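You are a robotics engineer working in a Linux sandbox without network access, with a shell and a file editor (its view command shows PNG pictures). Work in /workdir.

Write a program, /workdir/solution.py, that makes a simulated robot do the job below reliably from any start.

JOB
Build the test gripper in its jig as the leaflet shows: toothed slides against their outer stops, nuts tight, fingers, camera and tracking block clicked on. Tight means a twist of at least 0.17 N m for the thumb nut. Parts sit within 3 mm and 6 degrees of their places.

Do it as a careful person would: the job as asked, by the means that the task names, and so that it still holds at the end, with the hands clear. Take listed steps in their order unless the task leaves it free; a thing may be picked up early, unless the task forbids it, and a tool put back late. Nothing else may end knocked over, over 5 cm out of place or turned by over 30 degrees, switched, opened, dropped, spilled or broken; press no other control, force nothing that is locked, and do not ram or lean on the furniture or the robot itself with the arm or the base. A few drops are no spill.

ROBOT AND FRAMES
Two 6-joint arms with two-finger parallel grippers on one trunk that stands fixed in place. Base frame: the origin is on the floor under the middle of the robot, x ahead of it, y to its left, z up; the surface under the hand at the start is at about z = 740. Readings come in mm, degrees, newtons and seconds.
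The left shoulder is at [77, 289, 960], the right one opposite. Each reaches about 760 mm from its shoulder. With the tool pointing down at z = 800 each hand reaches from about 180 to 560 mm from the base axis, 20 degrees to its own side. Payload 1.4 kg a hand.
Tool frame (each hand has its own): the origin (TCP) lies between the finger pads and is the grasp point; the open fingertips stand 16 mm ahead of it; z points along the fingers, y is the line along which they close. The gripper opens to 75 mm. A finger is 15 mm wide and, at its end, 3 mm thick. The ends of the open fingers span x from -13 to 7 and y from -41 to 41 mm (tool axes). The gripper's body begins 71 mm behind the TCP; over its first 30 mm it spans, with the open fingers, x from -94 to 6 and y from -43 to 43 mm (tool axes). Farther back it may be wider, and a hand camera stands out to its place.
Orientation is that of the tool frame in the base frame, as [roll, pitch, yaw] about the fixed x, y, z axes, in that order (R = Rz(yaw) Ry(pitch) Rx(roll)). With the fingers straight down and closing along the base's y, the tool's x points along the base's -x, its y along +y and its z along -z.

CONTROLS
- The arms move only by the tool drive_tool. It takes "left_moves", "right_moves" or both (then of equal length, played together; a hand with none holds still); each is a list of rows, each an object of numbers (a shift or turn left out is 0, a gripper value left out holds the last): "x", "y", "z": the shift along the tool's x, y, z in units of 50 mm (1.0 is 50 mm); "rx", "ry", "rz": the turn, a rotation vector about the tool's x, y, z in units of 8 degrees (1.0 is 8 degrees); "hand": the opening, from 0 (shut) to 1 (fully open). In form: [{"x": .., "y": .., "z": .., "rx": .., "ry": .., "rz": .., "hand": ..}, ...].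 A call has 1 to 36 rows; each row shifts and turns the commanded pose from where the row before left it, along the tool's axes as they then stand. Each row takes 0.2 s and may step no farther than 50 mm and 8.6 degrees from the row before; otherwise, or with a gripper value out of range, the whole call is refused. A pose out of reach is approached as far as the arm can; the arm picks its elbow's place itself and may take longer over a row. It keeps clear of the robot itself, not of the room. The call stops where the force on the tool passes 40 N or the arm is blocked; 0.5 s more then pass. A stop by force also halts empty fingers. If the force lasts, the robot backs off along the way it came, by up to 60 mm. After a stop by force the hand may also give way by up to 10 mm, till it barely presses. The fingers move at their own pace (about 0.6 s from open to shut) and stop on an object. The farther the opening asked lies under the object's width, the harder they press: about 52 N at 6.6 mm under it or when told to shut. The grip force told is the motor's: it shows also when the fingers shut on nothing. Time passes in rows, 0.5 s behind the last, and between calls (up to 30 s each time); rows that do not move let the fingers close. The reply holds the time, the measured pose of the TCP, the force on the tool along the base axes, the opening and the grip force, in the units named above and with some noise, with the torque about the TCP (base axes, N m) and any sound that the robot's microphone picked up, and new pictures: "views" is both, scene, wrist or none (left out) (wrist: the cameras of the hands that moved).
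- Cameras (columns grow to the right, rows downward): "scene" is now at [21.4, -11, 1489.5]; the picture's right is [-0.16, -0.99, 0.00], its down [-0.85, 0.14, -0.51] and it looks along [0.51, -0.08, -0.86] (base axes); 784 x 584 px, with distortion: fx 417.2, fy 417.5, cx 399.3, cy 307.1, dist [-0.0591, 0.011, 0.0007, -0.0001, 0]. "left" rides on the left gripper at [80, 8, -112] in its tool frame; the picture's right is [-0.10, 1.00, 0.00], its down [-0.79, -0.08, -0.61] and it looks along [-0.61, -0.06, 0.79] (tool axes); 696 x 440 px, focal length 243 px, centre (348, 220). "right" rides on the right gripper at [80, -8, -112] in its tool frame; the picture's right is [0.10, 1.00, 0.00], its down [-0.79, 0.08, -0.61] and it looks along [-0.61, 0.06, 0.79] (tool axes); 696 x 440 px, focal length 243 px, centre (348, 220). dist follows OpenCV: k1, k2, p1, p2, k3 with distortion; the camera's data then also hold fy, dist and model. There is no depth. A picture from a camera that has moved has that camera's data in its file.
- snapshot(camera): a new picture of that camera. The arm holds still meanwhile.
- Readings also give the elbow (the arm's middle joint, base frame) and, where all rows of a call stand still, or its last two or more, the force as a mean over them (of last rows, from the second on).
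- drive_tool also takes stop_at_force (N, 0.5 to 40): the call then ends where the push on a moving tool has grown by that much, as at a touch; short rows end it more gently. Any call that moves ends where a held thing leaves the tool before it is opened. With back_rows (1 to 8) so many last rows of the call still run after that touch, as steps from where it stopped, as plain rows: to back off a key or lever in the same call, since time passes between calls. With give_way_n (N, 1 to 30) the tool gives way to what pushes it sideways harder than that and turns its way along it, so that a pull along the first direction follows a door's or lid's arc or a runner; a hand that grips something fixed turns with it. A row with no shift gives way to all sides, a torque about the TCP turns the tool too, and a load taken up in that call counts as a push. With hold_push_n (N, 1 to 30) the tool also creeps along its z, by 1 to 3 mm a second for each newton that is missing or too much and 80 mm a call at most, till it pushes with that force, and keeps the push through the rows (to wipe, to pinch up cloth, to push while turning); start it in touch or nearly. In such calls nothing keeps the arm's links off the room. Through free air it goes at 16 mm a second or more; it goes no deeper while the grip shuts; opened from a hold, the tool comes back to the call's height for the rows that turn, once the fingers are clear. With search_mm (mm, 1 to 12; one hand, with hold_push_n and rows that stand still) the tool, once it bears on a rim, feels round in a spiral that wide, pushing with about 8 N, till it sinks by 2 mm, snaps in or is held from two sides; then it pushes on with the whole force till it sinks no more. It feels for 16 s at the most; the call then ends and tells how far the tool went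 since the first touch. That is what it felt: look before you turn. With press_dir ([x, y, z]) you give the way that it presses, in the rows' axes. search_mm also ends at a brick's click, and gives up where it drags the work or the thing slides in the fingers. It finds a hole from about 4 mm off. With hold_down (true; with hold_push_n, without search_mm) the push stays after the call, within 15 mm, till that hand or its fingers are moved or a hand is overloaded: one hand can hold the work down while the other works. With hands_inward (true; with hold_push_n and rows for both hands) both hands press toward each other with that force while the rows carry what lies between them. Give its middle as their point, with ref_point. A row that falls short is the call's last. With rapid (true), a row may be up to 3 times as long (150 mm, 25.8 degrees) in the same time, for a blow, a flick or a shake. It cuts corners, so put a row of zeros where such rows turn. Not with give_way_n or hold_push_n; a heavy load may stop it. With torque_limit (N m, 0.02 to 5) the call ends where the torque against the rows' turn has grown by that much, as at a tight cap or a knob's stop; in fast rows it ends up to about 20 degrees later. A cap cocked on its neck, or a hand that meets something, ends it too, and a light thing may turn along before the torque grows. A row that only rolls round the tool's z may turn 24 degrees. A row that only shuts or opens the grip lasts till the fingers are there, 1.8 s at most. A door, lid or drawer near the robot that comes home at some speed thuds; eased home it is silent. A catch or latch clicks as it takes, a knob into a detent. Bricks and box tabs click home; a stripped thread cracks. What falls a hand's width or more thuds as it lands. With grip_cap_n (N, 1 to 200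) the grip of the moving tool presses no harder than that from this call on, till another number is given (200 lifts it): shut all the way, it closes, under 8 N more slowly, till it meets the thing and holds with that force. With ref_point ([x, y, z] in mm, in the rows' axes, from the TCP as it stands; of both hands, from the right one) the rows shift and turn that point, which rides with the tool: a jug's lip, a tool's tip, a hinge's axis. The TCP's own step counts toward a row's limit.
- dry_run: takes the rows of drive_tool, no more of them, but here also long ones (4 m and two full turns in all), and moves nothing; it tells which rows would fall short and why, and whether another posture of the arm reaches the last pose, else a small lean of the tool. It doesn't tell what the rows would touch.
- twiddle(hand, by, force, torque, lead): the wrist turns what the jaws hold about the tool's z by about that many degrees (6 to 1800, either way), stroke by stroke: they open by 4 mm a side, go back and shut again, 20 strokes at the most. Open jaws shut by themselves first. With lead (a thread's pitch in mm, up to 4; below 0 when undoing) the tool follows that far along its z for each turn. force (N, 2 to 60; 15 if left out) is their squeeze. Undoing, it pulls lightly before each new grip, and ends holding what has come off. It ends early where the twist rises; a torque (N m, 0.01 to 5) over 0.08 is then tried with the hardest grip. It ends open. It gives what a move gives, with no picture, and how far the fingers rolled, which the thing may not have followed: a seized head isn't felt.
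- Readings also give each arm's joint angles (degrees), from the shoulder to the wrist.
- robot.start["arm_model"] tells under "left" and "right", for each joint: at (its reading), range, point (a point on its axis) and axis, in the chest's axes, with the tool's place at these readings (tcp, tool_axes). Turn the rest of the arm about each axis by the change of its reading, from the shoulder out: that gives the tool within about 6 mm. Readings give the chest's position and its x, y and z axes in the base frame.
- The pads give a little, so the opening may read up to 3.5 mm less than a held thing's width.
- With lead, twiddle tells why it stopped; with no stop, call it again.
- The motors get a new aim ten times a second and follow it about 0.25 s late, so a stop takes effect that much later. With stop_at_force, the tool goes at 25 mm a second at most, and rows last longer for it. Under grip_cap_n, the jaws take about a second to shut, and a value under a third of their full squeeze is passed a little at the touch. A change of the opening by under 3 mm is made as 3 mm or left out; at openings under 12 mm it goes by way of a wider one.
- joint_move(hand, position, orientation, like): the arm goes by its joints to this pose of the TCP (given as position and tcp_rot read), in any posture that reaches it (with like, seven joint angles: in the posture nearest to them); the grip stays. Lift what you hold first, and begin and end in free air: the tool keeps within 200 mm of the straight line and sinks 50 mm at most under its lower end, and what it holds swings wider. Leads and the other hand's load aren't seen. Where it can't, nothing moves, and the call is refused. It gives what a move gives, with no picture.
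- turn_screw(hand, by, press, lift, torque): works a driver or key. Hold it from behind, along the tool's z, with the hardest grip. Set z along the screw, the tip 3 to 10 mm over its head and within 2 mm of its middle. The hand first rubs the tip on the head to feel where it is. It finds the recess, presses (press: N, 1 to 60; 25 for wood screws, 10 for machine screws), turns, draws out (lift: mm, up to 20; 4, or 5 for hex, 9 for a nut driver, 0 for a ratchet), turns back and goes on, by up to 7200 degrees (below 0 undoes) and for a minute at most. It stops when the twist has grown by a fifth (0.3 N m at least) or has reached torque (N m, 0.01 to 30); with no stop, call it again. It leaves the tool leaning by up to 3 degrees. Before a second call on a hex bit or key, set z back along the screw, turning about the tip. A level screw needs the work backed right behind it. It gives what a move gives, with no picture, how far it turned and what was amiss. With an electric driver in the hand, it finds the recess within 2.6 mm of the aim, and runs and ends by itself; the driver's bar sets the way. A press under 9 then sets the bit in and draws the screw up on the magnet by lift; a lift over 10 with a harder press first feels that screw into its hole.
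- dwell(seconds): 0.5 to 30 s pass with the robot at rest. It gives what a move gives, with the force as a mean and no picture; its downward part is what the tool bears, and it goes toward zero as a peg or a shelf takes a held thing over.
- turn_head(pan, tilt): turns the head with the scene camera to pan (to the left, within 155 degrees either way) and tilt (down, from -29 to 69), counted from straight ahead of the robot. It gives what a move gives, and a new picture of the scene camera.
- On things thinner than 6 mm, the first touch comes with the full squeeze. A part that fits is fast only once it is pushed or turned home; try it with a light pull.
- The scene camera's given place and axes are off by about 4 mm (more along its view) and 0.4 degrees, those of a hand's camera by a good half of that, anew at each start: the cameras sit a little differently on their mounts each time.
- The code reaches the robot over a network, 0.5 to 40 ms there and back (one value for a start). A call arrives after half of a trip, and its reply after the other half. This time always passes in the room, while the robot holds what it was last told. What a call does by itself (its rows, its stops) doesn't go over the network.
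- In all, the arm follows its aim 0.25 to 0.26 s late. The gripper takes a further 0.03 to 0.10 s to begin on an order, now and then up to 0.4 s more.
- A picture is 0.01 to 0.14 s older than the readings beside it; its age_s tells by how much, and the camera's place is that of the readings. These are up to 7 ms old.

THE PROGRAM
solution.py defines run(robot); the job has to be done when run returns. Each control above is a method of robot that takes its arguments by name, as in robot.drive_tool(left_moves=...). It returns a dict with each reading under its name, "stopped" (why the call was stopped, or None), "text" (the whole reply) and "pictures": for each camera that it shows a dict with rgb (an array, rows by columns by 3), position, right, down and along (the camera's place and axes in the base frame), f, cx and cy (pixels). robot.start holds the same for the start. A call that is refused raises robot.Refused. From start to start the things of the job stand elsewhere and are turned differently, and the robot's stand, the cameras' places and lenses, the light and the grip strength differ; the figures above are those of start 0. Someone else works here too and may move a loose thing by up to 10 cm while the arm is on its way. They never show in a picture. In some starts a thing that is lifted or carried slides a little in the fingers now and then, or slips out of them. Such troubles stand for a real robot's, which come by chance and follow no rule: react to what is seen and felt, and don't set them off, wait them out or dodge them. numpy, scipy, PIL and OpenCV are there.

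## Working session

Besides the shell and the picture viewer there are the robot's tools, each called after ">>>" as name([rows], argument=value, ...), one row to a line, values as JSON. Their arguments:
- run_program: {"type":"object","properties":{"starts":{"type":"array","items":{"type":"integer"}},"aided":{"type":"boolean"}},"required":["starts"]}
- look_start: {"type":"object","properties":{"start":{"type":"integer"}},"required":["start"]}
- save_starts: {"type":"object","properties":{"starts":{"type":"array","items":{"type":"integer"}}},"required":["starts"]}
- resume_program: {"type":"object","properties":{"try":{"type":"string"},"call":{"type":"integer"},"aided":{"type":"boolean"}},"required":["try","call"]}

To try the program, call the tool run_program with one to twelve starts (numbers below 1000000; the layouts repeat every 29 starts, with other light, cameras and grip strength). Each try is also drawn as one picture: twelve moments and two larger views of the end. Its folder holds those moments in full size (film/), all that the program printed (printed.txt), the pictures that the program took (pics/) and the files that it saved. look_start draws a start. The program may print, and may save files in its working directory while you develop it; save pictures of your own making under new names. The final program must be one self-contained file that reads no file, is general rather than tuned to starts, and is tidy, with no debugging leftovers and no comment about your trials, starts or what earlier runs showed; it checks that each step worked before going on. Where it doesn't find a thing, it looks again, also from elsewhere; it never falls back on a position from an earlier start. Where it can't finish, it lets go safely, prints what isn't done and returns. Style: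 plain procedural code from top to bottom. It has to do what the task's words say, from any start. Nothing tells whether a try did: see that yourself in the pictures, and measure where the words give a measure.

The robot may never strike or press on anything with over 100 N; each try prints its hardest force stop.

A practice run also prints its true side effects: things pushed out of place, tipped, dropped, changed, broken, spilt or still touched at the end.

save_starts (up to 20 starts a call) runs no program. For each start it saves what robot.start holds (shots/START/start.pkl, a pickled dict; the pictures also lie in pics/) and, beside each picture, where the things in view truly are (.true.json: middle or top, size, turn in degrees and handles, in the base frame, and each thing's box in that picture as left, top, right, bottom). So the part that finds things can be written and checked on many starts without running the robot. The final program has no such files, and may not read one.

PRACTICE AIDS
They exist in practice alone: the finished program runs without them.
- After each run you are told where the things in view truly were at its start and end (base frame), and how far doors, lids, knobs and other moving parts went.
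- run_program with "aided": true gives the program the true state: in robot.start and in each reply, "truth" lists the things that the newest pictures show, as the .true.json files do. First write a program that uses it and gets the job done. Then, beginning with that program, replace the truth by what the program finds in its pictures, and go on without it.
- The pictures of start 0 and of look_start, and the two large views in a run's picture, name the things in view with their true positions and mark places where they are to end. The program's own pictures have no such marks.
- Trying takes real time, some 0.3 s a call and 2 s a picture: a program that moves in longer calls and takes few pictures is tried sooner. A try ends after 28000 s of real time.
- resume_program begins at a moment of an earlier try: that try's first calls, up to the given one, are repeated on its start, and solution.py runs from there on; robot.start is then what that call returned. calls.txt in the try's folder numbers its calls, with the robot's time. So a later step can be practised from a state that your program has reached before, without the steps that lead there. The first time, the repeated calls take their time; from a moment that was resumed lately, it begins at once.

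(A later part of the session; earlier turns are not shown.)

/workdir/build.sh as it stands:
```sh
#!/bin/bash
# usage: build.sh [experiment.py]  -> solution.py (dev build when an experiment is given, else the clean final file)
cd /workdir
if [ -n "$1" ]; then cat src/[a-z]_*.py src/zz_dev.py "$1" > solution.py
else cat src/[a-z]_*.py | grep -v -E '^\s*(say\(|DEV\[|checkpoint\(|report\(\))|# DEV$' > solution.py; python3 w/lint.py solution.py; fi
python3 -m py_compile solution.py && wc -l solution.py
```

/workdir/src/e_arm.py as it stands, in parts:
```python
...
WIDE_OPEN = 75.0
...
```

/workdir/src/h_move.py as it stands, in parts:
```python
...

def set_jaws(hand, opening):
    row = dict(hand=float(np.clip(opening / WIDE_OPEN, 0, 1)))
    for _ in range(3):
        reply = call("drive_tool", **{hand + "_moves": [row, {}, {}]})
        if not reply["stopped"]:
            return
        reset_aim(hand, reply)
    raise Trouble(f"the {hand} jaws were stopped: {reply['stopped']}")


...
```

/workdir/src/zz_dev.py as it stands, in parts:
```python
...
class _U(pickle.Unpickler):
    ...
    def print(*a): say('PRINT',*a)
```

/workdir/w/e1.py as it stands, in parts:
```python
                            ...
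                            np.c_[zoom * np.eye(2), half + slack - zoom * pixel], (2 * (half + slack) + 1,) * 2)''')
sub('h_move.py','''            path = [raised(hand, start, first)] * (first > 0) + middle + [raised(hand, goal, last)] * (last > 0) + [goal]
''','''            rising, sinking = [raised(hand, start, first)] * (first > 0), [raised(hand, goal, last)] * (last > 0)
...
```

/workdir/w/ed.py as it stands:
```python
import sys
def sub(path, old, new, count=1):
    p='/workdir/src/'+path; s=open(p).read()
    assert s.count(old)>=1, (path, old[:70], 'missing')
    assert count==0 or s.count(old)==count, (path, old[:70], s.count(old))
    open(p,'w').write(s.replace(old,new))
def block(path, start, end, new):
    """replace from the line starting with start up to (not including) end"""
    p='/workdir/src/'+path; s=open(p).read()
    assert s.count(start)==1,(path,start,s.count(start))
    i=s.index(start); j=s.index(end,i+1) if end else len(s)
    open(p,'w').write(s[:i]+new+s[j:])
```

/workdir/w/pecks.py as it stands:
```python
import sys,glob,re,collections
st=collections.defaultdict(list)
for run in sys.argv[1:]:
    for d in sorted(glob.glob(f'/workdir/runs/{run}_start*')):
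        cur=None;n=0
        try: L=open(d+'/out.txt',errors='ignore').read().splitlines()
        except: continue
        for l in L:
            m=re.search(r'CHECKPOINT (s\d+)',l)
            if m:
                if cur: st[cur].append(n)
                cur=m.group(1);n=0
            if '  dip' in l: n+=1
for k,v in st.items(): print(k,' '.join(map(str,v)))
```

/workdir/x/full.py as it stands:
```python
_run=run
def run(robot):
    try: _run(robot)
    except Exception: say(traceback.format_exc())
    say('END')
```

```bash
cd /workdir; f() { sed -E 's/ t[0-9]+ r[0-9]+\]/]/; s/ +/ /g' | cut -c1-${1:-170}; }; grep -a -B5 -A12 'in hand False' runs/057_start4/out.txt | f 130; grep -a -B3 -A10 'in hand None' runs/060_start89/out.txt | f 130
```

```text
[1107] at grasp: miss [-0.54 0.48 -3.07 0.01 -0.23 0.04] lag [ 0.06 -0.43 0.29 0.47 0.29 0.29]
[1109] look left tip75 nut52 slid51 cove62 deck64 hous?35 fing63 jig54 tip80 fing68 bloc50 came69 rack53 [7.66, 7.75] 
[1109] at grasp: miss [ 1.34 0.24 -0.05 0. -0.24 0.01] lag [ 0.1 -0.3 0.36 0.22 0.39 0.2 ]
[1110] width 12.7 14 59.5
[1112] look left hous?38 jig52 rack57 deck48 cove51 fing70 fing60 came52 bloc55 tip53 tip!33 nut74 nut56 [7.23, 7.0] 
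[1112] in hand False [-0. -0.5 0.36 -0.19 -0.01 0.01] [0.35 0.5 0.42 1.28 1.06 1.06]
[1115] look left tip?42 nut57 bloc59 fing60 tip76 cove56 deck49 hous?41 jig69 nut48 [5.5, 5.57] 
[1119] look left tip60 nut51 fing59 tip67 bloc63 cove61 deck56 hous?42 jig73 nut55 [5.8, 5.85] 
[1119] set down True [ 1.91 -0.18 0.21 -0.28 -0.13 -0.52]
[1119] right fingertip plan right seat cost 42.5 w 14 32 32 grip [ 0. 0. 10.] tcp [ 0. -10.28 14.2 ] lean 60 q [ 39. 29. 116. -18.
[1123] look right tip74 nut73 tip80 fing80 fing93 cove71 deck69 hous47 bloc78 nut81 jig70 [8.12, 8.16] 
[1125] look right hous46 jig68 deck80 cove65 fing80 bloc72 tip77 nut79 
[1125] at grasp: miss [ 0.53 2.18 -0.26 -0.51 -0.85 -0.24] lag [-0.21 -0.76 0.08 0.33 0.37 -0.14]
[1127] look right hous46 jig69 deck82 cove65 fing78 bloc69 tip73 nut78 
[1127] at grasp: miss [-0.27 1.52 -0.09 -0.38 -0.32 -0.21] lag [-0.2 -0.71 -0.02 0.17 0.35 -0.18]
[1128] width 12.7 14 60.1
[1130] look right tip72 nut76 tip92 fing84 cove74 deck73 bloc75 hous?45 nut76 jig71 [7.3, 7.38] 
[1130] in hand True [ 0.13 -0.14 -0.03 -1.17 -0.13 0.12] [0.26 0.62 0.24 0.97 0.96 1.01]
[217] at grasp: miss [ 0.36 -0.09 -0.33 0.08 -0.24 -0.03] lag [ 0.12 -0.23 0.31 0.11 -0.26 0.04]
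[218] width 7.0 9.9 56.1
[220] look right came59 tip81 nut84 tip89 nut83 fing74 slid?38 rack58 pini67 deck75 hous57 slid56 jig69 [8.83, 8.9] 
[220] in hand None [-2.46 0.04 -0.95 0.06 0.29 -0.08] [0.69 0.55 0.78 1.06 1.02 1.05]
[223] look right tip90 nut79 slid46 slid80 pini64 deck74 hous79 jig?43 [5.53, 5.56] 
[225] SLID slide [ 2.16 0.04 0.01 -0.24 -0.43 0.05] 0.51 0.8
[225] SLID slide [ 2.15 0.04 0.01 -0.24 -0.43 0.05] 0.52 0.8
[225] look right tip90 nut79 slid80 slid80 pini70 deck77 hous73 jig?44 [5.92, 5.93] 
[225] hover [0. 0.] [ 1.6 0.66 10.74 -0.33 -0.3 0.17] [-0.13 -0.17 -0.35 0.22 -0.36 -0.22]
[227] look right hous71 jig47 deck77 slid78 slid80 pini68 tip89 nut79 
[227] hover [0. 0.] [ 0.55 -0.52 12.17 0.08 0.21 -0.02] [-0.13 -0.42 0.06 -0.04 -0.33 -0.19]
[229] look right tip89 nut79 slid79 slid79 pini65 deck75 hous69 jig?41 [5.74, 5.75] 
[229] dip [ 0.31 -1.94 7.62 -0.41 0.04 0.09]
[231] look right hous70 jig51 deck76 slid81 slid80 pini62 tip90 nut79 
```

```bash
cd /workdir/w; cat > e2.py <<'E'
from ed import *
sub('h_move.py','''def set_jaws(hand, opening):
    row = dict(hand=float(np.clip(opening / WIDE_OPEN, 0, 1)))
    for _ in range(3):''','''def set_jaws(hand, opening):
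    """Opening is tried anew after a stop. Shutting is not, as the hand gives way and would grip elsewhere."""
    row = dict(hand=float(np.clip(opening / WIDE_OPEN, 0, 1)))
    for _ in range(3 if opening else 1):''')
E
python3 e2.py; cd ..; ./build.sh x/full.py; rm -rf runs/0[0-4]*_start*/pics runs/05[0-7]*_start*/pics; du -sh runs
```

```text
2910 solution.py
8.5G	runs
```

>>> run_program(starts=[99,100,101,102,103,104,105,106,107,108,109,110])

```text
start 99: the program ran to its end; ended at 1653 s after 859 calls; force stops 0; side effects: none; picture: runs/061_start99/film.png
truly, at the start (base frame, mm): servo motor middle [309.0, -211.0, 766.0], turned -84.0 degrees; driver card middle [565.0, -264.0, 762.0], turned -90.0 degrees; guide deck middle [327.0, 140.0, 752.0], turned -42.0 degrees; brass pinion middle [380.0, 12.0, 749.0], turned -124.0 degrees; toothed slide middle [427.0, -258.0, 753.0], turned 83.0 degrees; toothed slide middle [330.0, -351.0, 753.0], turned 130.0 degrees; slotted cover middle [573.0, 183.0, 748.0], turned 135.0 degrees; rubber fingertip middle [581.0, -27.0, 749.0], turned 67.0 degrees; rubber fingertip middle [668.0, -250.0, 749.0], turned -102.0 degrees; thumb nut middle [309.0, -4.0, 748.0], turned -151.0 degrees; gripper finger middle [480.0, -286.0, 748.0], turned 156.0 degrees; thumb nut middle [401.0, -143.0, 748.0], turned -46.0 degrees; gripper finger middle [447.0, -441.0, 748.0], turned -115.0 degrees; wrist camera middle [346.0, -288.0, 752.0], turned -99.0 degrees; tracking block middle [460.0, 61.0, 752.0], turned -146.0 degrees; gripper housing middle [495.0, -70.0, 779.0], turned -90.0 degrees
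truly, at the end (base frame, mm): guide deck middle [494.0, -70.0, 786.0], turned -90.0 degrees; brass pinion middle [495.0, -70.0, 800.0], turned -90.0 degrees; toothed slide middle [502.0, -53.0, 804.0], turned 90.0 degrees; slotted cover middle [494.0, -70.0, 807.0], turned 90.0 degrees; rubber fingertip middle [494.0, -98.0, 853.0], turned 89.0 degrees; rubber fingertip middle [495.0, -40.0, 853.0], turned -90.0 degrees; thumb nut middle [533.0, -70.0, 812.0], turned 84.0 degrees; gripper finger middle [494.0, -34.0, 832.0], turned 89.0 degrees; thumb nut middle [457.0, -70.0, 812.0], turned -51.0 degrees; gripper finger middle [494.0, -105.0, 832.0], turned -90.0 degrees; wrist camera middle [495.0, -140.0, 789.0], turned -91.0 degrees; tracking block middle [495.0, 0.0, 786.0], turned -90.0 degrees; tennis ball middle [562.0, 336.0, 777.0], turned -114.0 degrees

start 100: the program ran to its end; ended at 1712 s after 918 calls; force stops 0; side effects: none; picture: runs/061_start100/film.png
truly, at the start (base frame, mm): servo motor middle [656.0, 35.0, 766.0], turned -20.0 degrees; driver card middle [615.0, -264.0, 762.0], turned -90.0 degrees; guide deck middle [584.0, 294.0, 752.0], turned 20.0 degrees; brass pinion middle [431.0, 26.0, 749.0], turned -38.0 degrees; toothed slide middle [422.0, -174.0, 753.0], turned 78.0 degrees; toothed slide middle [455.0, -249.0, 753.0], turned 148.0 degrees; slotted cover middle [478.0, 151.0, 748.0], turned -18.0 degrees; rubber fingertip middle [553.0, -217.0, 749.0], turned 12.0 degrees; rubber fingertip middle [655.0, -150.0, 749.0], turned 29.0 degrees; thumb nut middle [428.0, -102.0, 748.0], turned 17.0 degrees; gripper finger middle [582.0, -305.0, 752.0], turned -96.0 degrees; thumb nut middle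 [359.0, -168.0, 748.0], turned 81.0 degrees; gripper finger middle [694.0, -312.0, 748.0], turned 124.0 degrees; wrist camera middle [459.0, -464.0, 752.0], turned -47.0 degrees; tracking block middle [370.0, 231.0, 752.0], turned 90.0 degrees; tennis ball middle [394.0, 359.0, 777.0], turned -67.0 degrees
truly, at the end (base frame, mm): guide deck middle [544.0, -71.0, 786.0], turned 90.0 degrees; brass pinion middle [545.0, -70.0, 800.0], turned -89.0 degrees; toothed slide middle [553.0, -53.0, 804.0], turned 90.0 degrees; slotted cover middle [544.0, -71.0, 807.0], turned -90.0 degrees; rubber fingertip middle [545.0, -41.0, 853.0], turned -90.0 degrees; rubber fingertip middle [545.0, -100.0, 853.0], turned 89.0 degrees; thumb nut middle [507.0, -70.0, 812.0], turned 25.0 degrees; gripper finger middle [545.0, -34.0, 832.0], turned 90.0 degrees; thumb nut middle [583.0, -71.0, 812.0], turned 55.0 degrees; gripper finger middle [544.0, -107.0, 832.0], turned -92.0 degrees; wrist camera middle [544.0, -141.0, 789.0], turned -91.0 degrees; tracking block middle [545.0, -1.0, 786.0], turned -90.0 degrees; tennis ball middle [394.0, 359.0, 777.0], turned -67.0 degrees; small grey dish middle [394.0, 359.0, 750.0], turned -67.0 degrees

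start 101: the program ran to its end; ended at 1821 s after 958 calls; force stops 0; side effects: none; picture: runs/061_start101/film.png
truly, at the start (base frame, mm): servo motor middle [423.0, 212.0, 766.0], turned 42.0 degrees; driver card middle [615.0, -114.0, 762.0], turned -90.0 degrees; guide deck middle [528.0, 261.0, 752.0], turned -114.0 degrees; brass pinion middle [409.0, 397.0, 749.0], turned -153.0 degrees; toothed slide middle [422.0, -96.0, 753.0], turned -175.0 degrees; toothed slide middle [486.0, -168.0, 753.0], turned -119.0 degrees; slotted cover middle [678.0, 239.0, 748.0], turned -179.0 degrees; rubber fingertip middle [669.0, -27.0, 749.0], turned -62.0 degrees; rubber fingertip middle [352.0, 12.0, 749.0], turned -95.0 degrees; thumb nut middle [442.0, 68.0, 748.0], turned 173.0 degrees; gripper finger middle [455.0, -23.0, 748.0], turned 141.0 degrees; thumb nut middle [347.0, -29.0, 748.0], turned -156.0 degrees; gripper finger middle [567.0, -189.0, 751.0], turned -105.0 degrees; wrist camera middle [520.0, -243.0, 752.0], turned -151.0 degrees; tracking block middle [604.0, 400.0, 752.0], turned -143.0 degrees; gripper housing middle [545.0, 80.0, 779.0], turned -90.0 degrees
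truly, at the end (base frame, mm): guide deck middle [545.0, 80.0, 786.0], turned -91.0 degrees; brass pinion middle [545.0, 79.0, 800.0], turned -92.0 degrees; toothed slide middle [553.0, 96.0, 804.0], turned 89.0 degrees; toothed slide middle [537.0, 63.0, 804.0], turned -92.0 degrees; slotted cover middle [545.0, 80.0, 807.0], turned 89.0 degrees; rubber fingertip middle [544.0, 51.0, 853.0], turned -92.0 degrees; rubber fingertip middle [546.0, 108.0, 853.0], turned -90.0 degrees; thumb nut middle [583.0, 79.0, 812.0], turned 53.0 degrees; gripper finger middle [545.0, 115.0, 832.0], turned 90.0 degrees; thumb nut middle [507.0, 80.0, 812.0], turned 168.0 degrees; gripper finger middle [544.0, 44.0, 832.0], turned -92.0 degrees; wrist camera middle [544.0, 10.0, 789.0], turned -91.0 degrees; tracking block middle [546.0, 150.0, 786.0], turned -91.0 degrees; tennis ball middle [570.0, 514.0, 777.0], turned -80.0 degrees; small grey dish middle [570.0, 514.0, 750.0], turned -80.0 degrees

start 102: the program ran to its end; ended at 1622 s after 862 calls; force stops 0; side effects: none; picture: runs/061_start102/film.png
truly, at the start (base frame, mm): servo motor middle [291.0, 112.0, 766.0], turned 127.0 degrees; driver card middle [565.0, -114.0, 762.0], turned -90.0 degrees; guide deck middle [406.0, 259.0, 752.0], turned 173.0 degrees; brass pinion middle [439.0, -74.0, 749.0], turned 38.0 degrees; toothed slide middle [384.0, -112.0, 753.0], turned -99.0 degrees; toothed slide middle [389.0, -330.0, 753.0], turned -7.0 degrees; slotted cover middle [630.0, 200.0, 748.0], turned -22.0 degrees; rubber fingertip middle [569.0, -344.0, 749.0], turned -32.0 degrees; rubber fingertip middle [466.0, -192.0, 749.0], turned -25.0 degrees; thumb nut middle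 [372.0, 116.0, 748.0], turned -144.0 degrees; gripper finger middle [565.0, -168.0, 772.0], turned -90.0 degrees; thumb nut middle [407.0, -6.0, 748.0], turned -19.0 degrees; gripper finger middle [584.0, -242.0, 753.0], turned 1.0 degrees; wrist camera middle [365.0, -189.0, 752.0], turned 163.0 degrees; tracking block middle [536.0, 378.0, 752.0], turned 179.0 degrees; gripper housing middle [495.0, 80.0, 779.0], turned -90.0 degrees
truly, at the end (base frame, mm): guide deck middle [495.0, 79.0, 786.0], turned 90.0 degrees; brass pinion middle [495.0, 79.0, 800.0], turned 88.0 degrees; toothed slide middle [503.0, 95.0, 804.0], turned 90.0 degrees; slotted cover middle [495.0, 79.0, 807.0], turned -90.0 degrees; rubber fingertip middle [494.0, 51.0, 853.0], turned -90.0 degrees; rubber fingertip middle [495.0, 107.0, 853.0], turned -90.0 degrees; thumb nut middle [457.0, 80.0, 812.0], turned 171.0 degrees; gripper finger middle [495.0, 114.0, 832.0], turned 90.0 degrees; thumb nut middle [533.0, 79.0, 812.0], turned -126.0 degrees; gripper finger middle [495.0, 44.0, 832.0], turned -90.0 degrees; wrist camera middle [495.0, 10.0, 789.0], turned -90.0 degrees; tracking block middle [495.0, 150.0, 786.0], turned -90.0 degrees; tennis ball middle [356.0, 418.0, 777.0], turned -66.0 degrees; small grey dish middle [356.0, 418.0, 750.0], turned -66.0 degrees

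start 103: the program ran to its end; ended at 1567 s after 830 calls; force stops 0; side effects: none; picture: runs/061_start103/film.png
truly, at the start (base frame, mm): servo motor middle [377.0, 167.0, 766.0], turned -166.0 degrees; driver card middle [565.0, -314.0, 762.0], turned -90.0 degrees; guide deck middle [423.0, 61.0, 752.0], turned -54.0 degrees; brass pinion middle [375.0, 288.0, 749.0], turned 159.0 degrees; toothed slide middle [379.0, -272.0, 753.0], turned 130.0 degrees; toothed slide middle [452.0, -287.0, 753.0], turned -81.0 degrees; slotted cover middle [730.0, 87.0, 748.0], turned 63.0 degrees; rubber fingertip middle [632.0, -289.0, 749.0], turned 160.0 degrees; rubber fingertip middle [630.0, -379.0, 749.0], turned -101.0 degrees; thumb nut middle [298.0, -93.0, 748.0], turned -134.0 degrees; gripper finger middle [546.0, -347.0, 753.0], turned -81.0 degrees; thumb nut middle [384.0, -152.0, 748.0], turned -82.0 degrees; gripper finger middle [505.0, -530.0, 748.0], turned 180.0 degrees; wrist camera middle [463.0, -466.0, 752.0], turned 128.0 degrees; tracking block middle [603.0, 139.0, 752.0], turned 113.0 degrees; tennis ball middle [506.0, 328.0, 777.0], turned -101.0 degrees
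truly, at the end (base frame, mm): guide deck middle [494.0, -121.0, 786.0], turned -90.0 degrees; brass pinion middle [495.0, -121.0, 800.0], turned 90.0 degrees; toothed slide middle [503.0, -104.0, 804.0], turned 90.0 degrees; slotted cover middle [495.0, -121.0, 807.0], turned 90.0 degrees; rubber fingertip middle [494.0, -150.0, 853.0], turned -91.0 degrees; rubber fingertip middle [495.0, -91.0, 853.0], turned -91.0 degrees; thumb nut middle [457.0, -120.0, 812.0], turned -2.0 degrees; gripper finger middle [494.0, -157.0, 832.0], turned -91.0 degrees; thumb nut middle [533.0, -121.0, 812.0], turned 169.0 degrees; gripper finger middle [495.0, -85.0, 832.0], turned 89.0 degrees; wrist camera middle [494.0, -191.0, 789.0], turned -91.0 degrees; tracking block middle [495.0, -51.0, 786.0], turned -90.0 degrees; tennis ball middle [506.0, 328.0, 777.0], turned -101.0 degrees; small grey dish middle [506.0, 328.0, 750.0], turned -101.0 degrees

start 104: the program ran to its end; ended at 1645 s after 884 calls; force stops 0; side effects: none; picture: runs/061_start104/film.png
truly, at the start (base frame, mm): servo motor middle [349.0, 367.0, 766.0], turned 45.0 degrees; driver card middle [565.0, -214.0, 762.0], turned -90.0 degrees; guide deck middle [369.0, 119.0, 752.0], turned -77.0 degrees; brass pinion middle [397.0, 235.0, 749.0], turned -133.0 degrees; toothed slide middle [371.0, -127.0, 753.0], turned 56.0 degrees; toothed slide middle [301.0, -265.0, 753.0], turned -94.0 degrees; slotted cover middle [630.0, -2.0, 748.0], turned -74.0 degrees; rubber fingertip middle [355.0, -268.0, 749.0], turned -97.0 degrees; rubber fingertip middle [636.0, -432.0, 749.0], turned -49.0 degrees; thumb nut middle [277.0, -37.0, 748.0], turned -28.0 degrees; gripper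 finger middle [612.0, -119.0, 748.0], turned 180.0 degrees; thumb nut middle [391.0, -5.0, 748.0], turned -94.0 degrees; gripper finger middle [609.0, -283.0, 751.0], turned -41.0 degrees; wrist camera middle [437.0, -302.0, 752.0], turned -33.0 degrees; tracking block middle [480.0, 176.0, 752.0], turned 78.0 degrees; gripper housing middle [495.0, -20.0, 779.0], turned -90.0 degrees
truly, at the end (base frame, mm): guide deck middle [495.0, -21.0, 786.0], turned -90.0 degrees; brass pinion middle [495.0, -21.0, 800.0], turned 179.0 degrees; toothed slide middle [503.0, -4.0, 804.0], turned 90.0 degrees; slotted cover middle [495.0, -21.0, 807.0], turned -90.0 degrees; rubber fingertip middle [495.0, 8.0, 853.0], turned -90.0 degrees; rubber fingertip middle [494.0, -50.0, 853.0], turned 89.0 degrees; thumb nut middle [457.0, -21.0, 812.0], turned 99.0 degrees; gripper finger middle [495.0, -57.0, 832.0], turned -91.0 degrees; thumb nut middle [533.0, -21.0, 812.0], turned -85.0 degrees; gripper finger middle [495.0, 15.0, 832.0], turned 90.0 degrees; wrist camera middle [495.0, -91.0, 789.0], turned -91.0 degrees; tracking block middle [495.0, 49.0, 786.0], turned -91.0 degrees; tennis ball middle [498.0, 357.0, 777.0], turned -124.0 degrees; small grey dish middle [498.0, 357.0, 750.0], turned -124.0 degrees

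start 105: the program ran to its end; ended at 1469 s after 794 calls; force stops 0; side effects: none; picture: runs/061_start105/film.png
truly, at the start (base frame, mm): servo motor middle [594.0, 61.0, 766.0], turned -121.0 degrees; driver card middle [565.0, -214.0, 762.0], turned -90.0 degrees; guide deck middle [468.0, 205.0, 752.0], turned 120.0 degrees; brass pinion middle [317.0, 179.0, 749.0], turned -45.0 degrees; toothed slide middle [350.0, -155.0, 753.0], turned 126.0 degrees; toothed slide middle [377.0, -435.0, 753.0], turned 15.0 degrees; slotted cover middle [621.0, 282.0, 748.0], turned -93.0 degrees; rubber fingertip middle [332.0, -27.0, 749.0], turned -159.0 degrees; rubber fingertip middle [412.0, -294.0, 749.0], turned 30.0 degrees; thumb nut middle [411.0, -101.0, 748.0], turned 174.0 degrees; gripper finger middle [508.0, -353.0, 748.0], turned 25.0 degrees; thumb nut middle [381.0, 5.0, 748.0], turned 11.0 degrees; gripper finger middle [591.0, -419.0, 748.0], turned -89.0 degrees; wrist camera middle [400.0, -248.0, 752.0], turned -170.0 degrees; tracking block middle [604.0, 137.0, 752.0], turned 9.0 degrees; tennis ball middle [362.0, 372.0, 777.0], turned -84.0 degrees
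truly, at the end (base frame, mm): guide deck middle [494.0, -20.0, 786.0], turned 90.0 degrees; brass pinion middle [495.0, -20.0, 800.0], turned -91.0 degrees; toothed slide middle [503.0, -4.0, 804.0], turned 90.0 degrees; slotted cover middle [494.0, -20.0, 807.0], turned -90.0 degrees; rubber fingertip middle [495.0, 8.0, 853.0], turned -90.0 degrees; rubber fingertip middle [494.0, -49.0, 853.0], turned 89.0 degrees; thumb nut middle [533.0, -20.0, 812.0], turned 148.0 degrees; gripper finger middle [495.0, 15.0, 832.0], turned 90.0 degrees; thumb nut middle [457.0, -20.0, 812.0], turned -45.0 degrees; gripper finger middle [494.0, -56.0, 832.0], turned -91.0 degrees; wrist camera middle [495.0, -90.0, 789.0], turned -90.0 degrees; tracking block middle [495.0, 50.0, 786.0], turned -90.0 degrees; tennis ball middle [362.0, 372.0, 777.0], turned -84.0 degrees; small grey dish middle [362.0, 372.0, 750.0], turned -84.0 degrees

start 106: the program ran to its end; ended at 1924 s after 1058 calls; force stops 0; side effects: none; picture: runs/061_start106/film.png
truly, at the start (base frame, mm): servo motor middle [369.0, 214.0, 766.0], turned -54.0 degrees; driver card middle [615.0, -214.0, 762.0], turned -90.0 degrees; guide deck middle [517.0, 165.0, 752.0], turned -85.0 degrees; brass pinion middle [393.0, 95.0, 749.0], turned 55.0 degrees; toothed slide middle [369.0, -182.0, 753.0], turned -71.0 degrees; toothed slide middle [481.0, -334.0, 753.0], turned 66.0 degrees; slotted cover middle [677.0, 190.0, 748.0], turned -56.0 degrees; rubber fingertip middle [657.0, -72.0, 749.0], turned -48.0 degrees; rubber fingertip middle [686.0, -155.0, 749.0], turned -32.0 degrees; thumb nut middle [406.0, 6.0, 748.0], turned -90.0 degrees; gripper finger middle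 [449.0, -249.0, 748.0], turned -146.0 degrees; thumb nut middle [433.0, -75.0, 748.0], turned -86.0 degrees; gripper finger middle [590.0, -399.0, 748.0], turned 92.0 degrees; wrist camera middle [363.0, -388.0, 752.0], turned -147.0 degrees; tracking block middle [341.0, 127.0, 752.0], turned 110.0 degrees; gripper housing middle [545.0, -20.0, 779.0], turned -90.0 degrees
truly, at the end (base frame, mm): guide deck middle [544.0, -21.0, 786.0], turned -90.0 degrees; brass pinion middle [545.0, -21.0, 800.0], turned 1.0 degrees; toothed slide middle [552.0, -3.0, 804.0], turned 90.0 degrees; slotted cover middle [544.0, -21.0, 807.0], turned -90.0 degrees; rubber fingertip middle [544.0, 9.0, 853.0], turned -91.0 degrees; rubber fingertip middle [545.0, -50.0, 853.0], turned 90.0 degrees; thumb nut middle [507.0, -21.0, 812.0], turned -73.0 degrees; gripper finger middle [544.0, 16.0, 832.0], turned 89.0 degrees; thumb nut middle [583.0, -21.0, 812.0], turned -91.0 degrees; gripper finger middle [545.0, -57.0, 832.0], turned -91.0 degrees; wrist camera middle [545.0, -91.0, 789.0], turned -91.0 degrees; tracking block middle [545.0, 49.0, 786.0], turned -90.0 degrees; tennis ball middle [482.0, 418.0, 777.0], turned -87.0 degrees; small grey dish middle [482.0, 418.0, 750.0], turned -87.0 degrees

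start 107: the program ran to its end; ended at 1745 s after 923 calls; force stops 0; side effects: none; picture: runs/061_start107/film.png
truly, at the start (base frame, mm): servo motor middle [545.0, 145.0, 766.0], turned 141.0 degrees; driver card middle [565.0, -214.0, 762.0], turned -90.0 degrees; guide deck middle [441.0, 165.0, 752.0], turned -85.0 degrees; brass pinion middle [387.0, -4.0, 749.0], turned -80.0 degrees; toothed slide middle [333.0, -168.0, 753.0], turned 27.0 degrees; toothed slide middle [385.0, -322.0, 753.0], turned -71.0 degrees; slotted cover middle [537.0, 331.0, 748.0], turned 115.0 degrees; rubber fingertip middle [469.0, -333.0, 749.0], turned 5.0 degrees; rubber fingertip middle [598.0, -152.0, 749.0], turned 120.0 degrees; thumb nut middle [367.0, 41.0, 748.0], turned -93.0 degrees; gripper finger middle [702.0, -254.0, 748.0], turned -176.0 degrees; thumb nut middle [330.0, -49.0, 748.0], turned 128.0 degrees; gripper finger middle [662.0, -280.0, 748.0], turned 179.0 degrees; wrist camera middle [451.0, -281.0, 752.0], turned 62.0 degrees; tracking block middle [413.0, 78.0, 752.0], turned -163.0 degrees; gripper housing middle [495.0, -20.0, 779.0], turned -90.0 degrees
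truly, at the end (base frame, mm): guide deck middle [494.0, -20.0, 786.0], turned -90.0 degrees; brass pinion middle [494.0, -21.0, 800.0], turned -91.0 degrees; toothed slide middle [503.0, -4.0, 804.0], turned 90.0 degrees; slotted cover middle [494.0, -21.0, 807.0], turned 90.0 degrees; rubber fingertip middle [495.0, 8.0, 853.0], turned 91.0 degrees; rubber fingertip middle [495.0, -50.0, 853.0], turned 89.0 degrees; thumb nut middle [533.0, -21.0, 812.0], turned -97.0 degrees; gripper finger middle [495.0, -57.0, 832.0], turned -92.0 degrees; thumb nut middle [457.0, -21.0, 812.0], turned -19.0 degrees; gripper finger middle [495.0, 15.0, 832.0], turned 91.0 degrees; wrist camera middle [495.0, -91.0, 789.0], turned -89.0 degrees; tracking block middle [495.0, 49.0, 786.0], turned -91.0 degrees; tennis ball middle [402.0, 413.0, 777.0], turned -98.0 degrees; small grey dish middle [402.0, 413.0, 750.0], turned -98.0 degrees

start 108: the program ran to its end; ended at 1584 s after 861 calls; force stops 0; side effects: none; picture: runs/061_start108/film.png
truly, at the start (base frame, mm): servo motor middle [471.0, 215.0, 766.0], turned -71.0 degrees; driver card middle [565.0, -214.0, 762.0], turned -90.0 degrees; guide deck middle [371.0, 157.0, 752.0], turned -116.0 degrees; brass pinion middle [327.0, 296.0, 749.0], turned -88.0 degrees; toothed slide middle [394.0, -165.0, 753.0], turned 85.0 degrees; toothed slide middle [405.0, -403.0, 753.0], turned 3.0 degrees; slotted cover middle [650.0, 13.0, 748.0], turned -34.0 degrees; rubber fingertip middle [300.0, -33.0, 749.0], turned 20.0 degrees; rubber fingertip middle [581.0, -412.0, 749.0], turned -44.0 degrees; thumb nut middle [405.0, 62.0, 748.0], turned -86.0 degrees; gripper finger middle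 [520.0, -301.0, 748.0], turned -164.0 degrees; thumb nut middle [300.0, -176.0, 748.0], turned 72.0 degrees; gripper finger middle [652.0, -407.0, 748.0], turned 56.0 degrees; wrist camera middle [379.0, -293.0, 752.0], turned 3.0 degrees; tracking block middle [373.0, 266.0, 752.0], turned -80.0 degrees; tennis ball middle [384.0, 392.0, 777.0], turned -70.0 degrees
truly, at the end (base frame, mm): guide deck middle [494.0, -21.0, 786.0], turned -90.0 degrees; brass pinion middle [494.0, -21.0, 800.0], turned 180.0 degrees; toothed slide middle [502.0, -4.0, 804.0], turned 90.0 degrees; slotted cover middle [494.0, -21.0, 807.0], turned -90.0 degrees; rubber fingertip middle [494.0, 8.0, 853.0], turned 89.0 degrees; rubber fingertip middle [494.0, -50.0, 853.0], turned -91.0 degrees; thumb nut middle [533.0, -21.0, 812.0], turned -168.0 degrees; gripper finger middle [494.0, 15.0, 832.0], turned 89.0 degrees; thumb nut middle [457.0, -21.0, 812.0], turned 120.0 degrees; gripper finger middle [494.0, -57.0, 832.0], turned -91.0 degrees; wrist camera middle [495.0, -91.0, 789.0], turned -90.0 degrees; tracking block middle [495.0, 49.0, 786.0], turned -90.0 degrees; tennis ball middle [384.0, 392.0, 777.0], turned -70.0 degrees; small grey dish middle [384.0, 392.0, 750.0], turned -70.0 degrees

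start 109: the program ran to its end; ended at 1653 s after 877 calls; force stops 0; side effects: none; picture: runs/061_start109/film.png
truly, at the start (base frame, mm): servo motor middle [358.0, 255.0, 766.0], turned -113.0 degrees; driver card middle [565.0, -214.0, 762.0], turned -90.0 degrees; guide deck middle [479.0, 158.0, 752.0], turned -114.0 degrees; brass pinion middle [309.0, 147.0, 749.0], turned 60.0 degrees; toothed slide middle [344.0, -92.0, 753.0], turned 154.0 degrees; toothed slide middle [329.0, -285.0, 753.0], turned 107.0 degrees; slotted cover middle [647.0, 173.0, 748.0], turned -84.0 degrees; rubber fingertip middle [411.0, -300.0, 749.0], turned -95.0 degrees; rubber fingertip middle [376.0, -206.0, 749.0], turned -152.0 degrees; thumb nut middle [397.0, 2.0, 748.0], turned -166.0 degrees; gripper finger middle [543.0, -251.0, 753.0], turned 135.0 degrees; thumb nut middle [301.0, 67.0, 748.0], turned -38.0 degrees; gripper finger middle [659.0, -356.0, 748.0], turned -80.0 degrees; wrist camera middle [447.0, -353.0, 752.0], turned -64.0 degrees; tracking block middle [618.0, 262.0, 752.0], turned 154.0 degrees; tennis ball middle [462.0, 400.0, 777.0], turned -83.0 degrees
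truly, at the end (base frame, mm): guide deck middle [494.0, -20.0, 786.0], turned -90.0 degrees; brass pinion middle [495.0, -20.0, 800.0], turned -2.0 degrees; toothed slide middle [503.0, -4.0, 804.0], turned 90.0 degrees; slotted cover middle [494.0, -20.0, 807.0], turned -90.0 degrees; rubber fingertip middle [495.0, -49.0, 853.0], turned -91.0 degrees; rubber fingertip middle [495.0, 8.0, 853.0], turned -91.0 degrees; thumb nut middle [457.0, -20.0, 812.0], turned -69.0 degrees; gripper finger middle [495.0, 15.0, 832.0], turned 89.0 degrees; thumb nut middle [533.0, -21.0, 812.0], turned -158.0 degrees; gripper finger middle [494.0, -56.0, 832.0], turned -91.0 degrees; wrist camera middle [494.0, -90.0, 789.0], turned -90.0 degrees; tracking block middle [495.0, 50.0, 786.0], turned -89.0 degrees; tennis ball middle [462.0, 400.0, 777.0], turned -83.0 degrees; small grey dish middle [462.0, 400.0, 750.0], turned -83.0 degrees

start 110: the program ran to its end; ended at 1846 s after 946 calls; force stops 0; side effects: none; picture: runs/061_start110/film.png
truly, at the start (base frame, mm): servo motor middle [673.0, 206.0, 766.0], turned 153.0 degrees; driver card middle [565.0, -264.0, 762.0], turned -90.0 degrees; guide deck middle [447.0, 136.0, 752.0], turned -19.0 degrees; brass pinion middle [329.0, 74.0, 749.0], turned -110.0 degrees; toothed slide middle [332.0, -98.0, 753.0], turned -77.0 degrees; toothed slide middle [475.0, -406.0, 753.0], turned 31.0 degrees; slotted cover middle [638.0, 34.0, 748.0], turned 106.0 degrees; rubber fingertip middle [368.0, -422.0, 749.0], turned 57.0 degrees; rubber fingertip middle [596.0, -182.0, 749.0], turned 55.0 degrees; thumb nut middle [408.0, -28.0, 748.0], turned 146.0 degrees; gripper finger middle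 [629.0, -330.0, 748.0], turned 159.0 degrees; thumb nut middle [508.0, -207.0, 748.0], turned 127.0 degrees; gripper finger middle [509.0, -484.0, 748.0], turned -166.0 degrees; wrist camera middle [464.0, -294.0, 752.0], turned -67.0 degrees; tracking block middle [523.0, 254.0, 752.0], turned 180.0 degrees; tennis ball middle [372.0, 352.0, 777.0], turned -50.0 degrees
truly, at the end (base frame, mm): guide deck middle [494.0, -70.0, 786.0], turned -90.0 degrees; brass pinion middle [495.0, -70.0, 800.0], turned -179.0 degrees; toothed slide middle [502.0, -52.0, 804.0], turned 90.0 degrees; slotted cover middle [494.0, -70.0, 807.0], turned 90.0 degrees; rubber fingertip middle [494.0, -40.0, 853.0], turned 90.0 degrees; rubber fingertip middle [495.0, -99.0, 853.0], turned 90.0 degrees; thumb nut middle [457.0, -70.0, 812.0], turned 90.0 degrees; gripper finger middle [495.0, -106.0, 832.0], turned -90.0 degrees; thumb nut middle [533.0, -70.0, 812.0], turned 116.0 degrees; gripper finger middle [494.0, -33.0, 832.0], turned 89.0 degrees; wrist camera middle [495.0, -140.0, 789.0], turned -90.0 degrees; tracking block middle [494.0, 0.0, 786.0], turned -89.0 degrees; tennis ball middle [372.0, 352.0, 777.0], turned -50.0 degrees; small grey dish middle [372.0, 352.0, 750.0], turned -50.0 degrees
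```

```bash
cd /workdir; ./tr 061 140 | grep -v 'slide True\|is built' ; python3 w/pecks.py 061 | awk '{m=0; for(i=2;i<=NF;i++) if($i>m)m=$i; if(m>2)print}'; grep -ac 'is built' runs/061_*/out.txt | cut -d: -f2 | xargs
```

```text
== 061_start100
s0 [90 t191] the servo does not sit right.
== 061_start101
== 061_start102
s13 [821 t1542] the left fingertip does not sit right.
== 061_start103
s0 [85 t161] the servo is not seen in its seat.
== 061_start104
== 061_start105
== 061_start106
s13 [829 t1560] the left fingertip does not sit right.
s14 [981 t1778] the right fingertip does not go in.
== 061_start107
== 061_start108
== 061_start109
s11 [723 t1375] the right arm was stopped: stopped in row 18 (right hand): the held thing left the tool
== 061_start110
== 061_start99
s7 [441 t825] the far thumb nut does not sit right.
s13 1 1 1 2 1 1 3 1 1 1 1 3
s14 1 1 1 1 1 1 13 1 1 1 1 1
1 1 1 1 1 1 1 1 1 1 1 1
```

```bash
cd /workdir; f() { sed -E 's/ t[0-9]+ r[0-9]+\]/]/; s/ +/ /g' | cut -c1-${1:-170}; }; for s in 100 103 102 106 99; do echo "== $s"; grep -a -B7 -A9 'sit right\|not seen in its' runs/061_start$s/out.txt | grep -v 'look scene\|\] $' | f 125; done
```

```text
== 100
[85] dip [ 1.07 -0.31 14.12 -0.1 0.09 -0.09]
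[87] pushed 0 [ 1.74 -0.11 0.87 0.05 -0.02 -0.13] [-1.3 1. -0.3]
[90] look left hous59 jig48 rack60 slid63 serv68 tip83 nut65 
[90] seated? True [ 2.26 -0.06 0.26 -0.17 -0.89 -0.17]
[90] PRINT Trouble: the servo does not sit right.
[95] search seat (0.5772169311276891, (0.9894179894179894, 0.63), array([ 0.24, 1.03, 0.54, 1.07, 0.18, -0.05]))
[95] seated? None [ 0.23 1.11 0.62 1.22 0.18 -0.08]
[95] seated? None [ 0.23 1.11 0.62 1.22 0.18 -0.08]
[95] PRINT The servo is in place.
[95] CHECKPOINT s1 call 95
[97] seated? True [220.93 69.86 -5.45 -0.05 -2.74 -0.12]
== 103
[78] hover [0. 0.] [ 0.45 -0.03 27.5 -0.02 0.19 0.07] [-0.11 -0.18 -0.15 0.23 0.03 0. ]
[80] dip [ 0.04 0.08 17.46 0.02 0.31 0.2 ]
[82] pushed 0 [-0.02 -0.33 1.91 0.01 0.24 0.26] [-1. -0.4 -0.7]
[85] PRINT Trouble: the servo is not seen in its seat.
[90] search seat (0.6204096228092322, (0.9855769230769231, 0.6933333333333334), array([ 0.07, 1.08, 0.71, 0.85, 0.18, -0.6 ])
[90] seated? None [ 0.09 1.07 0.82 0.93 0.19 -0.61]
[90] seated? None [ 0.09 1.07 0.82 0.93 0.19 -0.61]
[90] PRINT The servo is in place.
[90] CHECKPOINT s1 call 90
[92] seated? True [221.05 69.5 -4.84 -0.65 -2.75 -0.51]
== 102
[816] nudged 1 [-0.15 1. -0.06 0.15 -0.61 -0.19]
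[818] pushed 0 [-1.87 0.09 -0.1 -0.34 -0.21 -0.07] [4.4 1.3 2.1]
[821] look left hous57 jig74 deck65 cove74 fing81 fing72 bloc79 tip79 nut79 nut78 
[821] seated? True [-2.25 -0.14 -0.16 0.15 0.72 -0.18]
[821] PRINT Trouble: the left fingertip does not sit right.
[825] search seat (0.92276584247013, (0.8893617021276595, 0.7833333333333333), array([-1.22, -0.27, 0.22, -0.65, -0.5 , 0.03]
[825] seated? None [-1.27 -0.21 0.29 -0.67 -0.55 0.02]
[825] seated? None [-1.27 -0.21 0.29 -0.67 -0.55 0.02]
[825] PRINT The left fingertip is in place.
[825] CHECKPOINT s14 call 825
[827] seated? True [-395.86 -72.25 -103.3 0.42 0.34 57.93]
== 106
[824] pushed 0 [-0.15 -2.42 8.63 -0.87 -0.02 -0.99] [-0.4 -0.3 2.4]
[826] pushed 6 [ 0.02 -1.78 0.27 -0.63 0.12 -0.51] [1.7 2.6 1.7]
[829] seated? True [-2.09 -2.12 -0.12 -1.77 -0.28 -0.09]
[829] PRINT Trouble: the left fingertip does not sit right.
[833] search seat (0.9067501483484017, (0.9, 0.8), array([-2.34, -0.3 , 0.13, -0.8 , -0.66, 0.07]))
[833] seated? None [-2.38 -0.25 0.22 -0.84 -0.7 0.05]
[833] left fingertip plan right seat cost 43.3 w 22 40 40 grip [ 0. 0. 10.] tcp [-4.21 0. 10.7 ] lean 60 q [ 22. 51. 72. 18. 
[837] look right deck91 cove77 fing55 fing69 bloc84 tip77 nut66 nut71 
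[839] look right deck85 cove68 fing62 tip85 nut66 nut59 
[839] at grasp: miss [ 2.41 -0.63 0.71 -0.04 0.14 0.43] lag [-0.38 0.36 -1.24 0.49 -0.27 -0.37]
[841] look right hous63 deck58 cove67 fing64 tip80 nut70 nut67 
== 99
[433] stroke 13 [0.05, -0.07, 0.19] [ 0.15 -0.4 -0.23 0.33 0.27 0.23]
[434] nut True [ 0.72 2.23 0.09 -0.01 -0.14 -0.05]
[439] stroke 13 [0.06, -0.02, 0.29] [ 0.16 -0.46 -0.09 0.15 0.24 0.23]
[441] seated? True [ 0.66 2.26 -0.44 -0.02 -0.12 -0.05]
[441] PRINT Trouble: the far thumb nut does not sit right.
[445] search seat (0.7899524694042557, (0.8866666666666667, 1.0), array([-1.41, 0.62, -0.48, -0.37, 0.51, 0.01]))
[445] seated? None [-1.92 0.77 -0.82 -0.28 0.7 0.03]
[447] strokes right 14 40.000000000000014 [[ 21.31 40.87 91.29 12.66 70.97 -22.43]
 [ 34.42 54.5 63.22 48.66 128.82 70.35]]
[448] nut True [-0.74 0.69 0.26 -0.32 -0.14 0.02]
[453] stroke 13 [-0.02, 0.03, 0.14] [-0.06 -0.48 -0.06 0.3 -0.18 -0.27]
```

```bash
cd /workdir; d=runs/061_start106; awk "/CHECKPOINT s14 /,/CHECKPOINT s15 /" $d/out.txt | grep -E 'plan|dip|nudged|in hand|pushed|seated|SLID' | sed -E 's/ t[0-9]+ r[0-9]+\]/]/; s/ +/ /g' | cut -c1-150 | awk '/dip/{d=$0; next} /nudged/{print d " | " $0; d=""; next} {if(d)print d; d=""; print}' | cut -c1-140; awk '/^\[841 /,/CHECKPOINT s14 /' $d/out.txt | grep -v ' look '|  sed -E 's/ t[0-9]+ r[0-9]+\]/]/; s/ +/ /g' | cut -c1-110
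```

```text
[866] seated? True [-104.67 -142.7 -103.93 -0.97 0.54 59.09]
[866] right fingertip plan right seat cost 52.2 w 14 32 32 grip [ 0. 0. 10.] tcp [-0. 11.69 17.85] lean 50 q [ 36. 34. 97. 0. 118. 23.]
[876] SLID tip [-1.15 -0.95 7.96 -0.59 0.51 0.88] 0.12 0.65
[876] SLID tip [-1.16 -0.99 8.3 -0.59 0.55 0.89] 0.08 0.65
[876] in hand True [-0.94 3.69 -8.4 1.17 0.34 0.87] [0.3 1.59 0.39 1.54 1.03 1.12]
[887] dip [ 0.55 -3.01 18.07 -1.11 -0.56 -0.35] | [889] nudged 1 [ 0.84 -3.92 18.17 -1.84 -0.44 -0.59]
[897] dip [ 0.97 -2.16 18.16 -0.7 -0.3 -0.05] | [899] nudged 1 [ 1.08 -3.69 18.08 -1.82 -0.47 -0.32]
[903] dip [ 0.96 -2.47 18.18 -1.07 -0.67 -0.33] | [905] nudged 1 [ 1.21 -3.83 18.02 -1.81 -0.56 -0.63]
[909] dip [ 0.75 -5.69 18.37 -1.34 -0.1 -0.59] | [911] nudged 1 [ 1.13 -7.29 18.02 -2.09 -0.47 -0.78]
[917] dip [ 1.64 -2.05 18.08 -1. -0.29 -0.35] | [919] nudged 1 [ 1.97 -3.2 17.98 -1.5 0.03 -0.43]
[923] dip [-0.31 -2.52 18. -0.89 -0.35 -0.38] | [925] nudged 1 [-0. -3.48 17.96 -1.21 -0.08 -0.27]
[929] dip [ 0.74 1.11 17.94 -0.77 -0.2 -0.29] | [931] nudged 1 [ 1. -0.16 18. -1.63 -0.04 -0.25]
[941] dip [ 1.14 -6.03 18.13 -0.91 -0.43 -0.06] | [943] nudged 1 [ 1.63 -7.61 17.94 -1.73 -0.39 -0.57]
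[951] dip [ 2.55 -2.33 17.95 -1.07 -0.32 -0.23] | [953] nudged 1 [ 2.9 -3.74 17.76 -1.73 -0.55 -0.43]
[959] dip [ 0.08 -5.05 17.79 -1.5 -0.26 -0.33] | [961] nudged 1 [ 0.35 -5.71 17.88 -1.81 -0.32 -0.62]
[967] dip [-0.4 0.24 17.92 -0.76 -0.05 -0.08] | [969] nudged 1 [ 0.21 -1.51 17.89 -1.12 -0.03 -0.38]
[979] dip [ 2.69 -4.69 17.77 -1.07 -0.41 -0.11] | [981] nudged 1 [ 2.97 -5.83 17.67 -1.49 -0.17 -0.47]
[996] seated? None [ 338.82 148.1 -104.76 -0.24 0.14 53.93]
[996] right fingertip plan left regrasp cost 53.0 w 22 40 40 grip [ 0. 0. 10.] tcp [ 1.5 -0. 21. ] lean 0 q [37. 48. 89. 46. 87. 95.]
[1007] in hand True [-0.49 0.02 1.06 0.08 0.31 0.11] [0.51 0.34 0.73 0.99 0.94 0.9 ]
[1014] right fingertip plan right seat cost 42.6 w 14 32 32 grip [ 0. 0. 10.] tcp [ 0. -8.3 21.37] lean 30 q [ 32. 45. 68. 36. 106. 26.]
[1023] in hand True [ 0.09 0.55 1.64 0.17 -0.14 0.09] [0.29 0.73 0.43 0.96 0.99 1.01]
[1030] dip [-0.96 1.89 14.78 0.71 0.22 -0.34] | [1032] nudged 1 [ 0.42 -1.45 1.58 -0.57 -0.78 -0.45]
[1034] pushed 0 [-0.62 1.01 0.03 0.19 -0.3 -0.51] [2.8 0.9 2.9]
[1037] seated? True [-0.55 0.81 -0.4 0.84 -0.06 0.26]
[841] at grasp: miss [ 0.26 0.37 -1.15 0.04 0.08 -0.21] lag [-0.4 0.26 -1.12 0.64 -0.22 -0.59]
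[842] width 21.3 22 54.1
[844] in hand True [ 1.29 0.1 0.32 0.04 0.16 -0.06] [0.48 0.24 0.26 0.83 1.08 1.04]
[849] hover [0. 0.] [-0.67 -0.17 20.64 0.16 0.29 0.01] [-0.4 0.1 -0.96 0.35 -0.19 -0.12]
[851] dip [ 1.95 -1.06 15.76 -0.11 -0.61 0.21]
[853] nudged 1 [ 2.07 -1.11 16.1 -0.36 -0.99 0.4 ]
[855] hover [0. 0.] [ 0.01 -1.11 20.43 -0.48 -0.07 0.04] [-0.36 -0.01 -0.73 -0. -0.11 -0.17]
[857] hover [0. 0.] [-0.57 0.18 19.03 0.21 0.19 0.05] [-0.37 0.14 -0.99 0.44 -0.1 -0.36]
[859] dip [-0.14 -0.26 10.48 0.02 0.1 0.15]
[861] pushed 0 [ 0.48 -0.32 0.54 0.06 0.09 0.08] [ 3.1 0.4 -0.1]
[864] seated? True [ 0.51 -0.22 -0.42 0.24 0.4 0.08]
[864] PRINT The left fingertip is in place.
[864] CHECKPOINT s14 call 864
```

```bash
cd /workdir; cat > w/nz.py <<'E'
import sys,glob,re,collections
entry=[23,24,37,12,8,8,12.2,8,8,10,10,12,12,16,16]
for d in sorted(sum([glob.glob(f'/workdir/runs/{r}_start*') for r in sys.argv[1:]],[])):
    cur=None; out=collections.defaultdict(list)
    for l in open(d+'/out.txt',errors='ignore'):
        m=re.search(r'CHECKPOINT s(\d+)',l)
        if m: cur=int(m.group(1))
        m=re.search(r'nudged[^\[]*\[(.*)\]',l)
        if m and cur<15: out[cur].append(round(float(m.group(1).split()[2])-entry[cur],1))
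    for k,v in out.items():
        if max(v)>1: print(d[-11:],k,v)
E
python3 w/nz.py 050 053 055 058 060 061
```

```text
050_start20 14 [1.2]
050_start22 9 [2.2, -7.5]
050_start23 9 [2.2, 2.4, -7.0]
050_start26 14 [1.2, -11.3]
053_start30 9 [-2.0, 2.9, 1.0, 1.2, -1.5, -0.1, -0.7, -0.9, -5.7]
055_start46 9 [2.2, 2.4, -7.5]
055_start86 9 [1.3, 1.4]
058_start50 9 [2.2, -7.5]
058_start52 9 [1.3, 1.7, -6.7]
058_start53 13 [2.6, 2.5, 2.4, 2.3, 2.2, 2.3, 2.3, 2.3, 2.3, 2.2, 2.5, 2.3]
060_start91 9 [1.6, -8.1]
060_start92 13 [2.8, 2.1, -10.4]
61_start104 9 [2.3, -7.4]
61_start106 14 [2.2, 2.1, 2.0, 2.0, 2.0, 2.0, 2.0, 1.9, 1.8, 1.9, 1.9, 1.7, -14.4]
```

```bash
cd /workdir; for d in 050_start22 050_start23 055_start46 058_start50 061_start104 053_start30; do echo $d $(awk "/CHECKPOINT s9 /,/CHECKPOINT s10 /" runs/$d/out.txt | grep -aE 'dip|nudged|pushed' | sed -E 's/^\[[^]]*\] +//; s/\[ */[/; s/ +/ /g' | awk '{sub(/\].*/,""); split($0,a,"["); split(a[2],b," "); printf "%s(%s %s %s) ", a[1], b[1],b[2],b[3]}' | cut -c1-420); done; grep -n -A14 'def housing_shape' src/c_kit.py
```

```text
050_start22 dip (0.83 1.15 12.11) nudged (0.78 1.31 12.25) dip (0.46 0.48 11.71) nudged (-1.79 0.03 2.51) pushed 0 (-1.67 0.04 2.39)
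050_start23 dip (1.34 0.21 12.29) nudged (1.47 0.46 12.24) dip (1.21 1.17 12.45) nudged (1.93 1.5 12.42) dip (-1.7 0.88 11.1) nudged (-3.43 -0.26 2.98) pushed 0 (-2.67 0.05 2.5)
055_start46 dip (0.79 0.53 12.42) nudged (0.99 0.61 12.23) dip (0.79 -0.15 12.45) nudged (1.05 -0.08 12.4) dip (-0.62 -0.12 11.56) nudged (-2. -0.47 2.51) pushed 0 (-2.02 -0.35 2.55)
058_start50 dip (0.78 0.26 12.08) nudged (0.88 0.33 12.17) dip (0.31 0.6 11.18) nudged (-1.35 0.21 2.45) pushed 0 (-1.02 0.2 2.02)
061_start104 dip (0.7 0.64 12.04) nudged 1 (0.64 0.78 12.3) dip (-1.62 0.45 10.84) nudged 1 (-2.5 -0.17 2.61) pushed 0 (-2.44 -0.08 2.54)
053_start30 dip (-0.83 -0.83 1.05) pushed 0 (-1.55 -1.21 -1.93) pushed 6 (-2.19 -0.93 -1.74) pushed 14 (-0.87 0.17 -2.03) pushed 18 (-1.6 0.04 -2.27) pushed 22 (-3.84 0.6 -2.61) pushed 27 (-0.57 0.16 -2.27) pushed 32 (-2.63 0.89 -0.87) dip (0.53 0.42 7.31) nudged (2.23 1.79 7.99) dip (-3.73 -0.11 1.95) pushed 0 (-2.79 0.81 -0.94) pushed 6 (-2.04 0.66 -1.25) pushed 14 (-2.92 0.82 -1.66) pushed 18 (-3.1 0.6 -0.93) pushed 22 (-2.75
24:def housing_shape():
25-    return shape(cross_plate(28.3, 34, 0.5) + box(-84, 84, -14, 14, 28.3, 34, 4.4, 0.5)
26-                 + box(-45, 45, -23.6, 23.6, 6, 28.3) + twice(rod(0, 38, 5.9, 34, 72, 0.8))
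27-                 + rod(-70, 0, 7.8, 34, 44, 0.6) + square(70, 0, 10, 34, 44, 0, 0.6)
28-                 + mark(rectangle(-10.8, 30.8, -11.7, 11.7), 34) + mark(rectangle(-27.9, -24.7, -20.7, 20.7), 34))
29-
30-
31-def rack_shape():
32-    return shape(box(-85, 85, -26.6, 26.6, 0, 5, 5.4, 0.5) + box(-62.3, -48.2, -25, 25, 5, 14.2, 2, 0.5)
33-                 + square(-1, 0, 8, 5, 14.1, 0, 0.5) + square(52.5, 0, 8, 5, 14.1, 0, 0.5)
34-                 + twice(round_mark(76, 0, 8, 5.5)))
35-
36-
37-def leaflet_shape():
38-    sheet = moved(rx(69), box(-210, 210, 0, 297, -3, 0))
```

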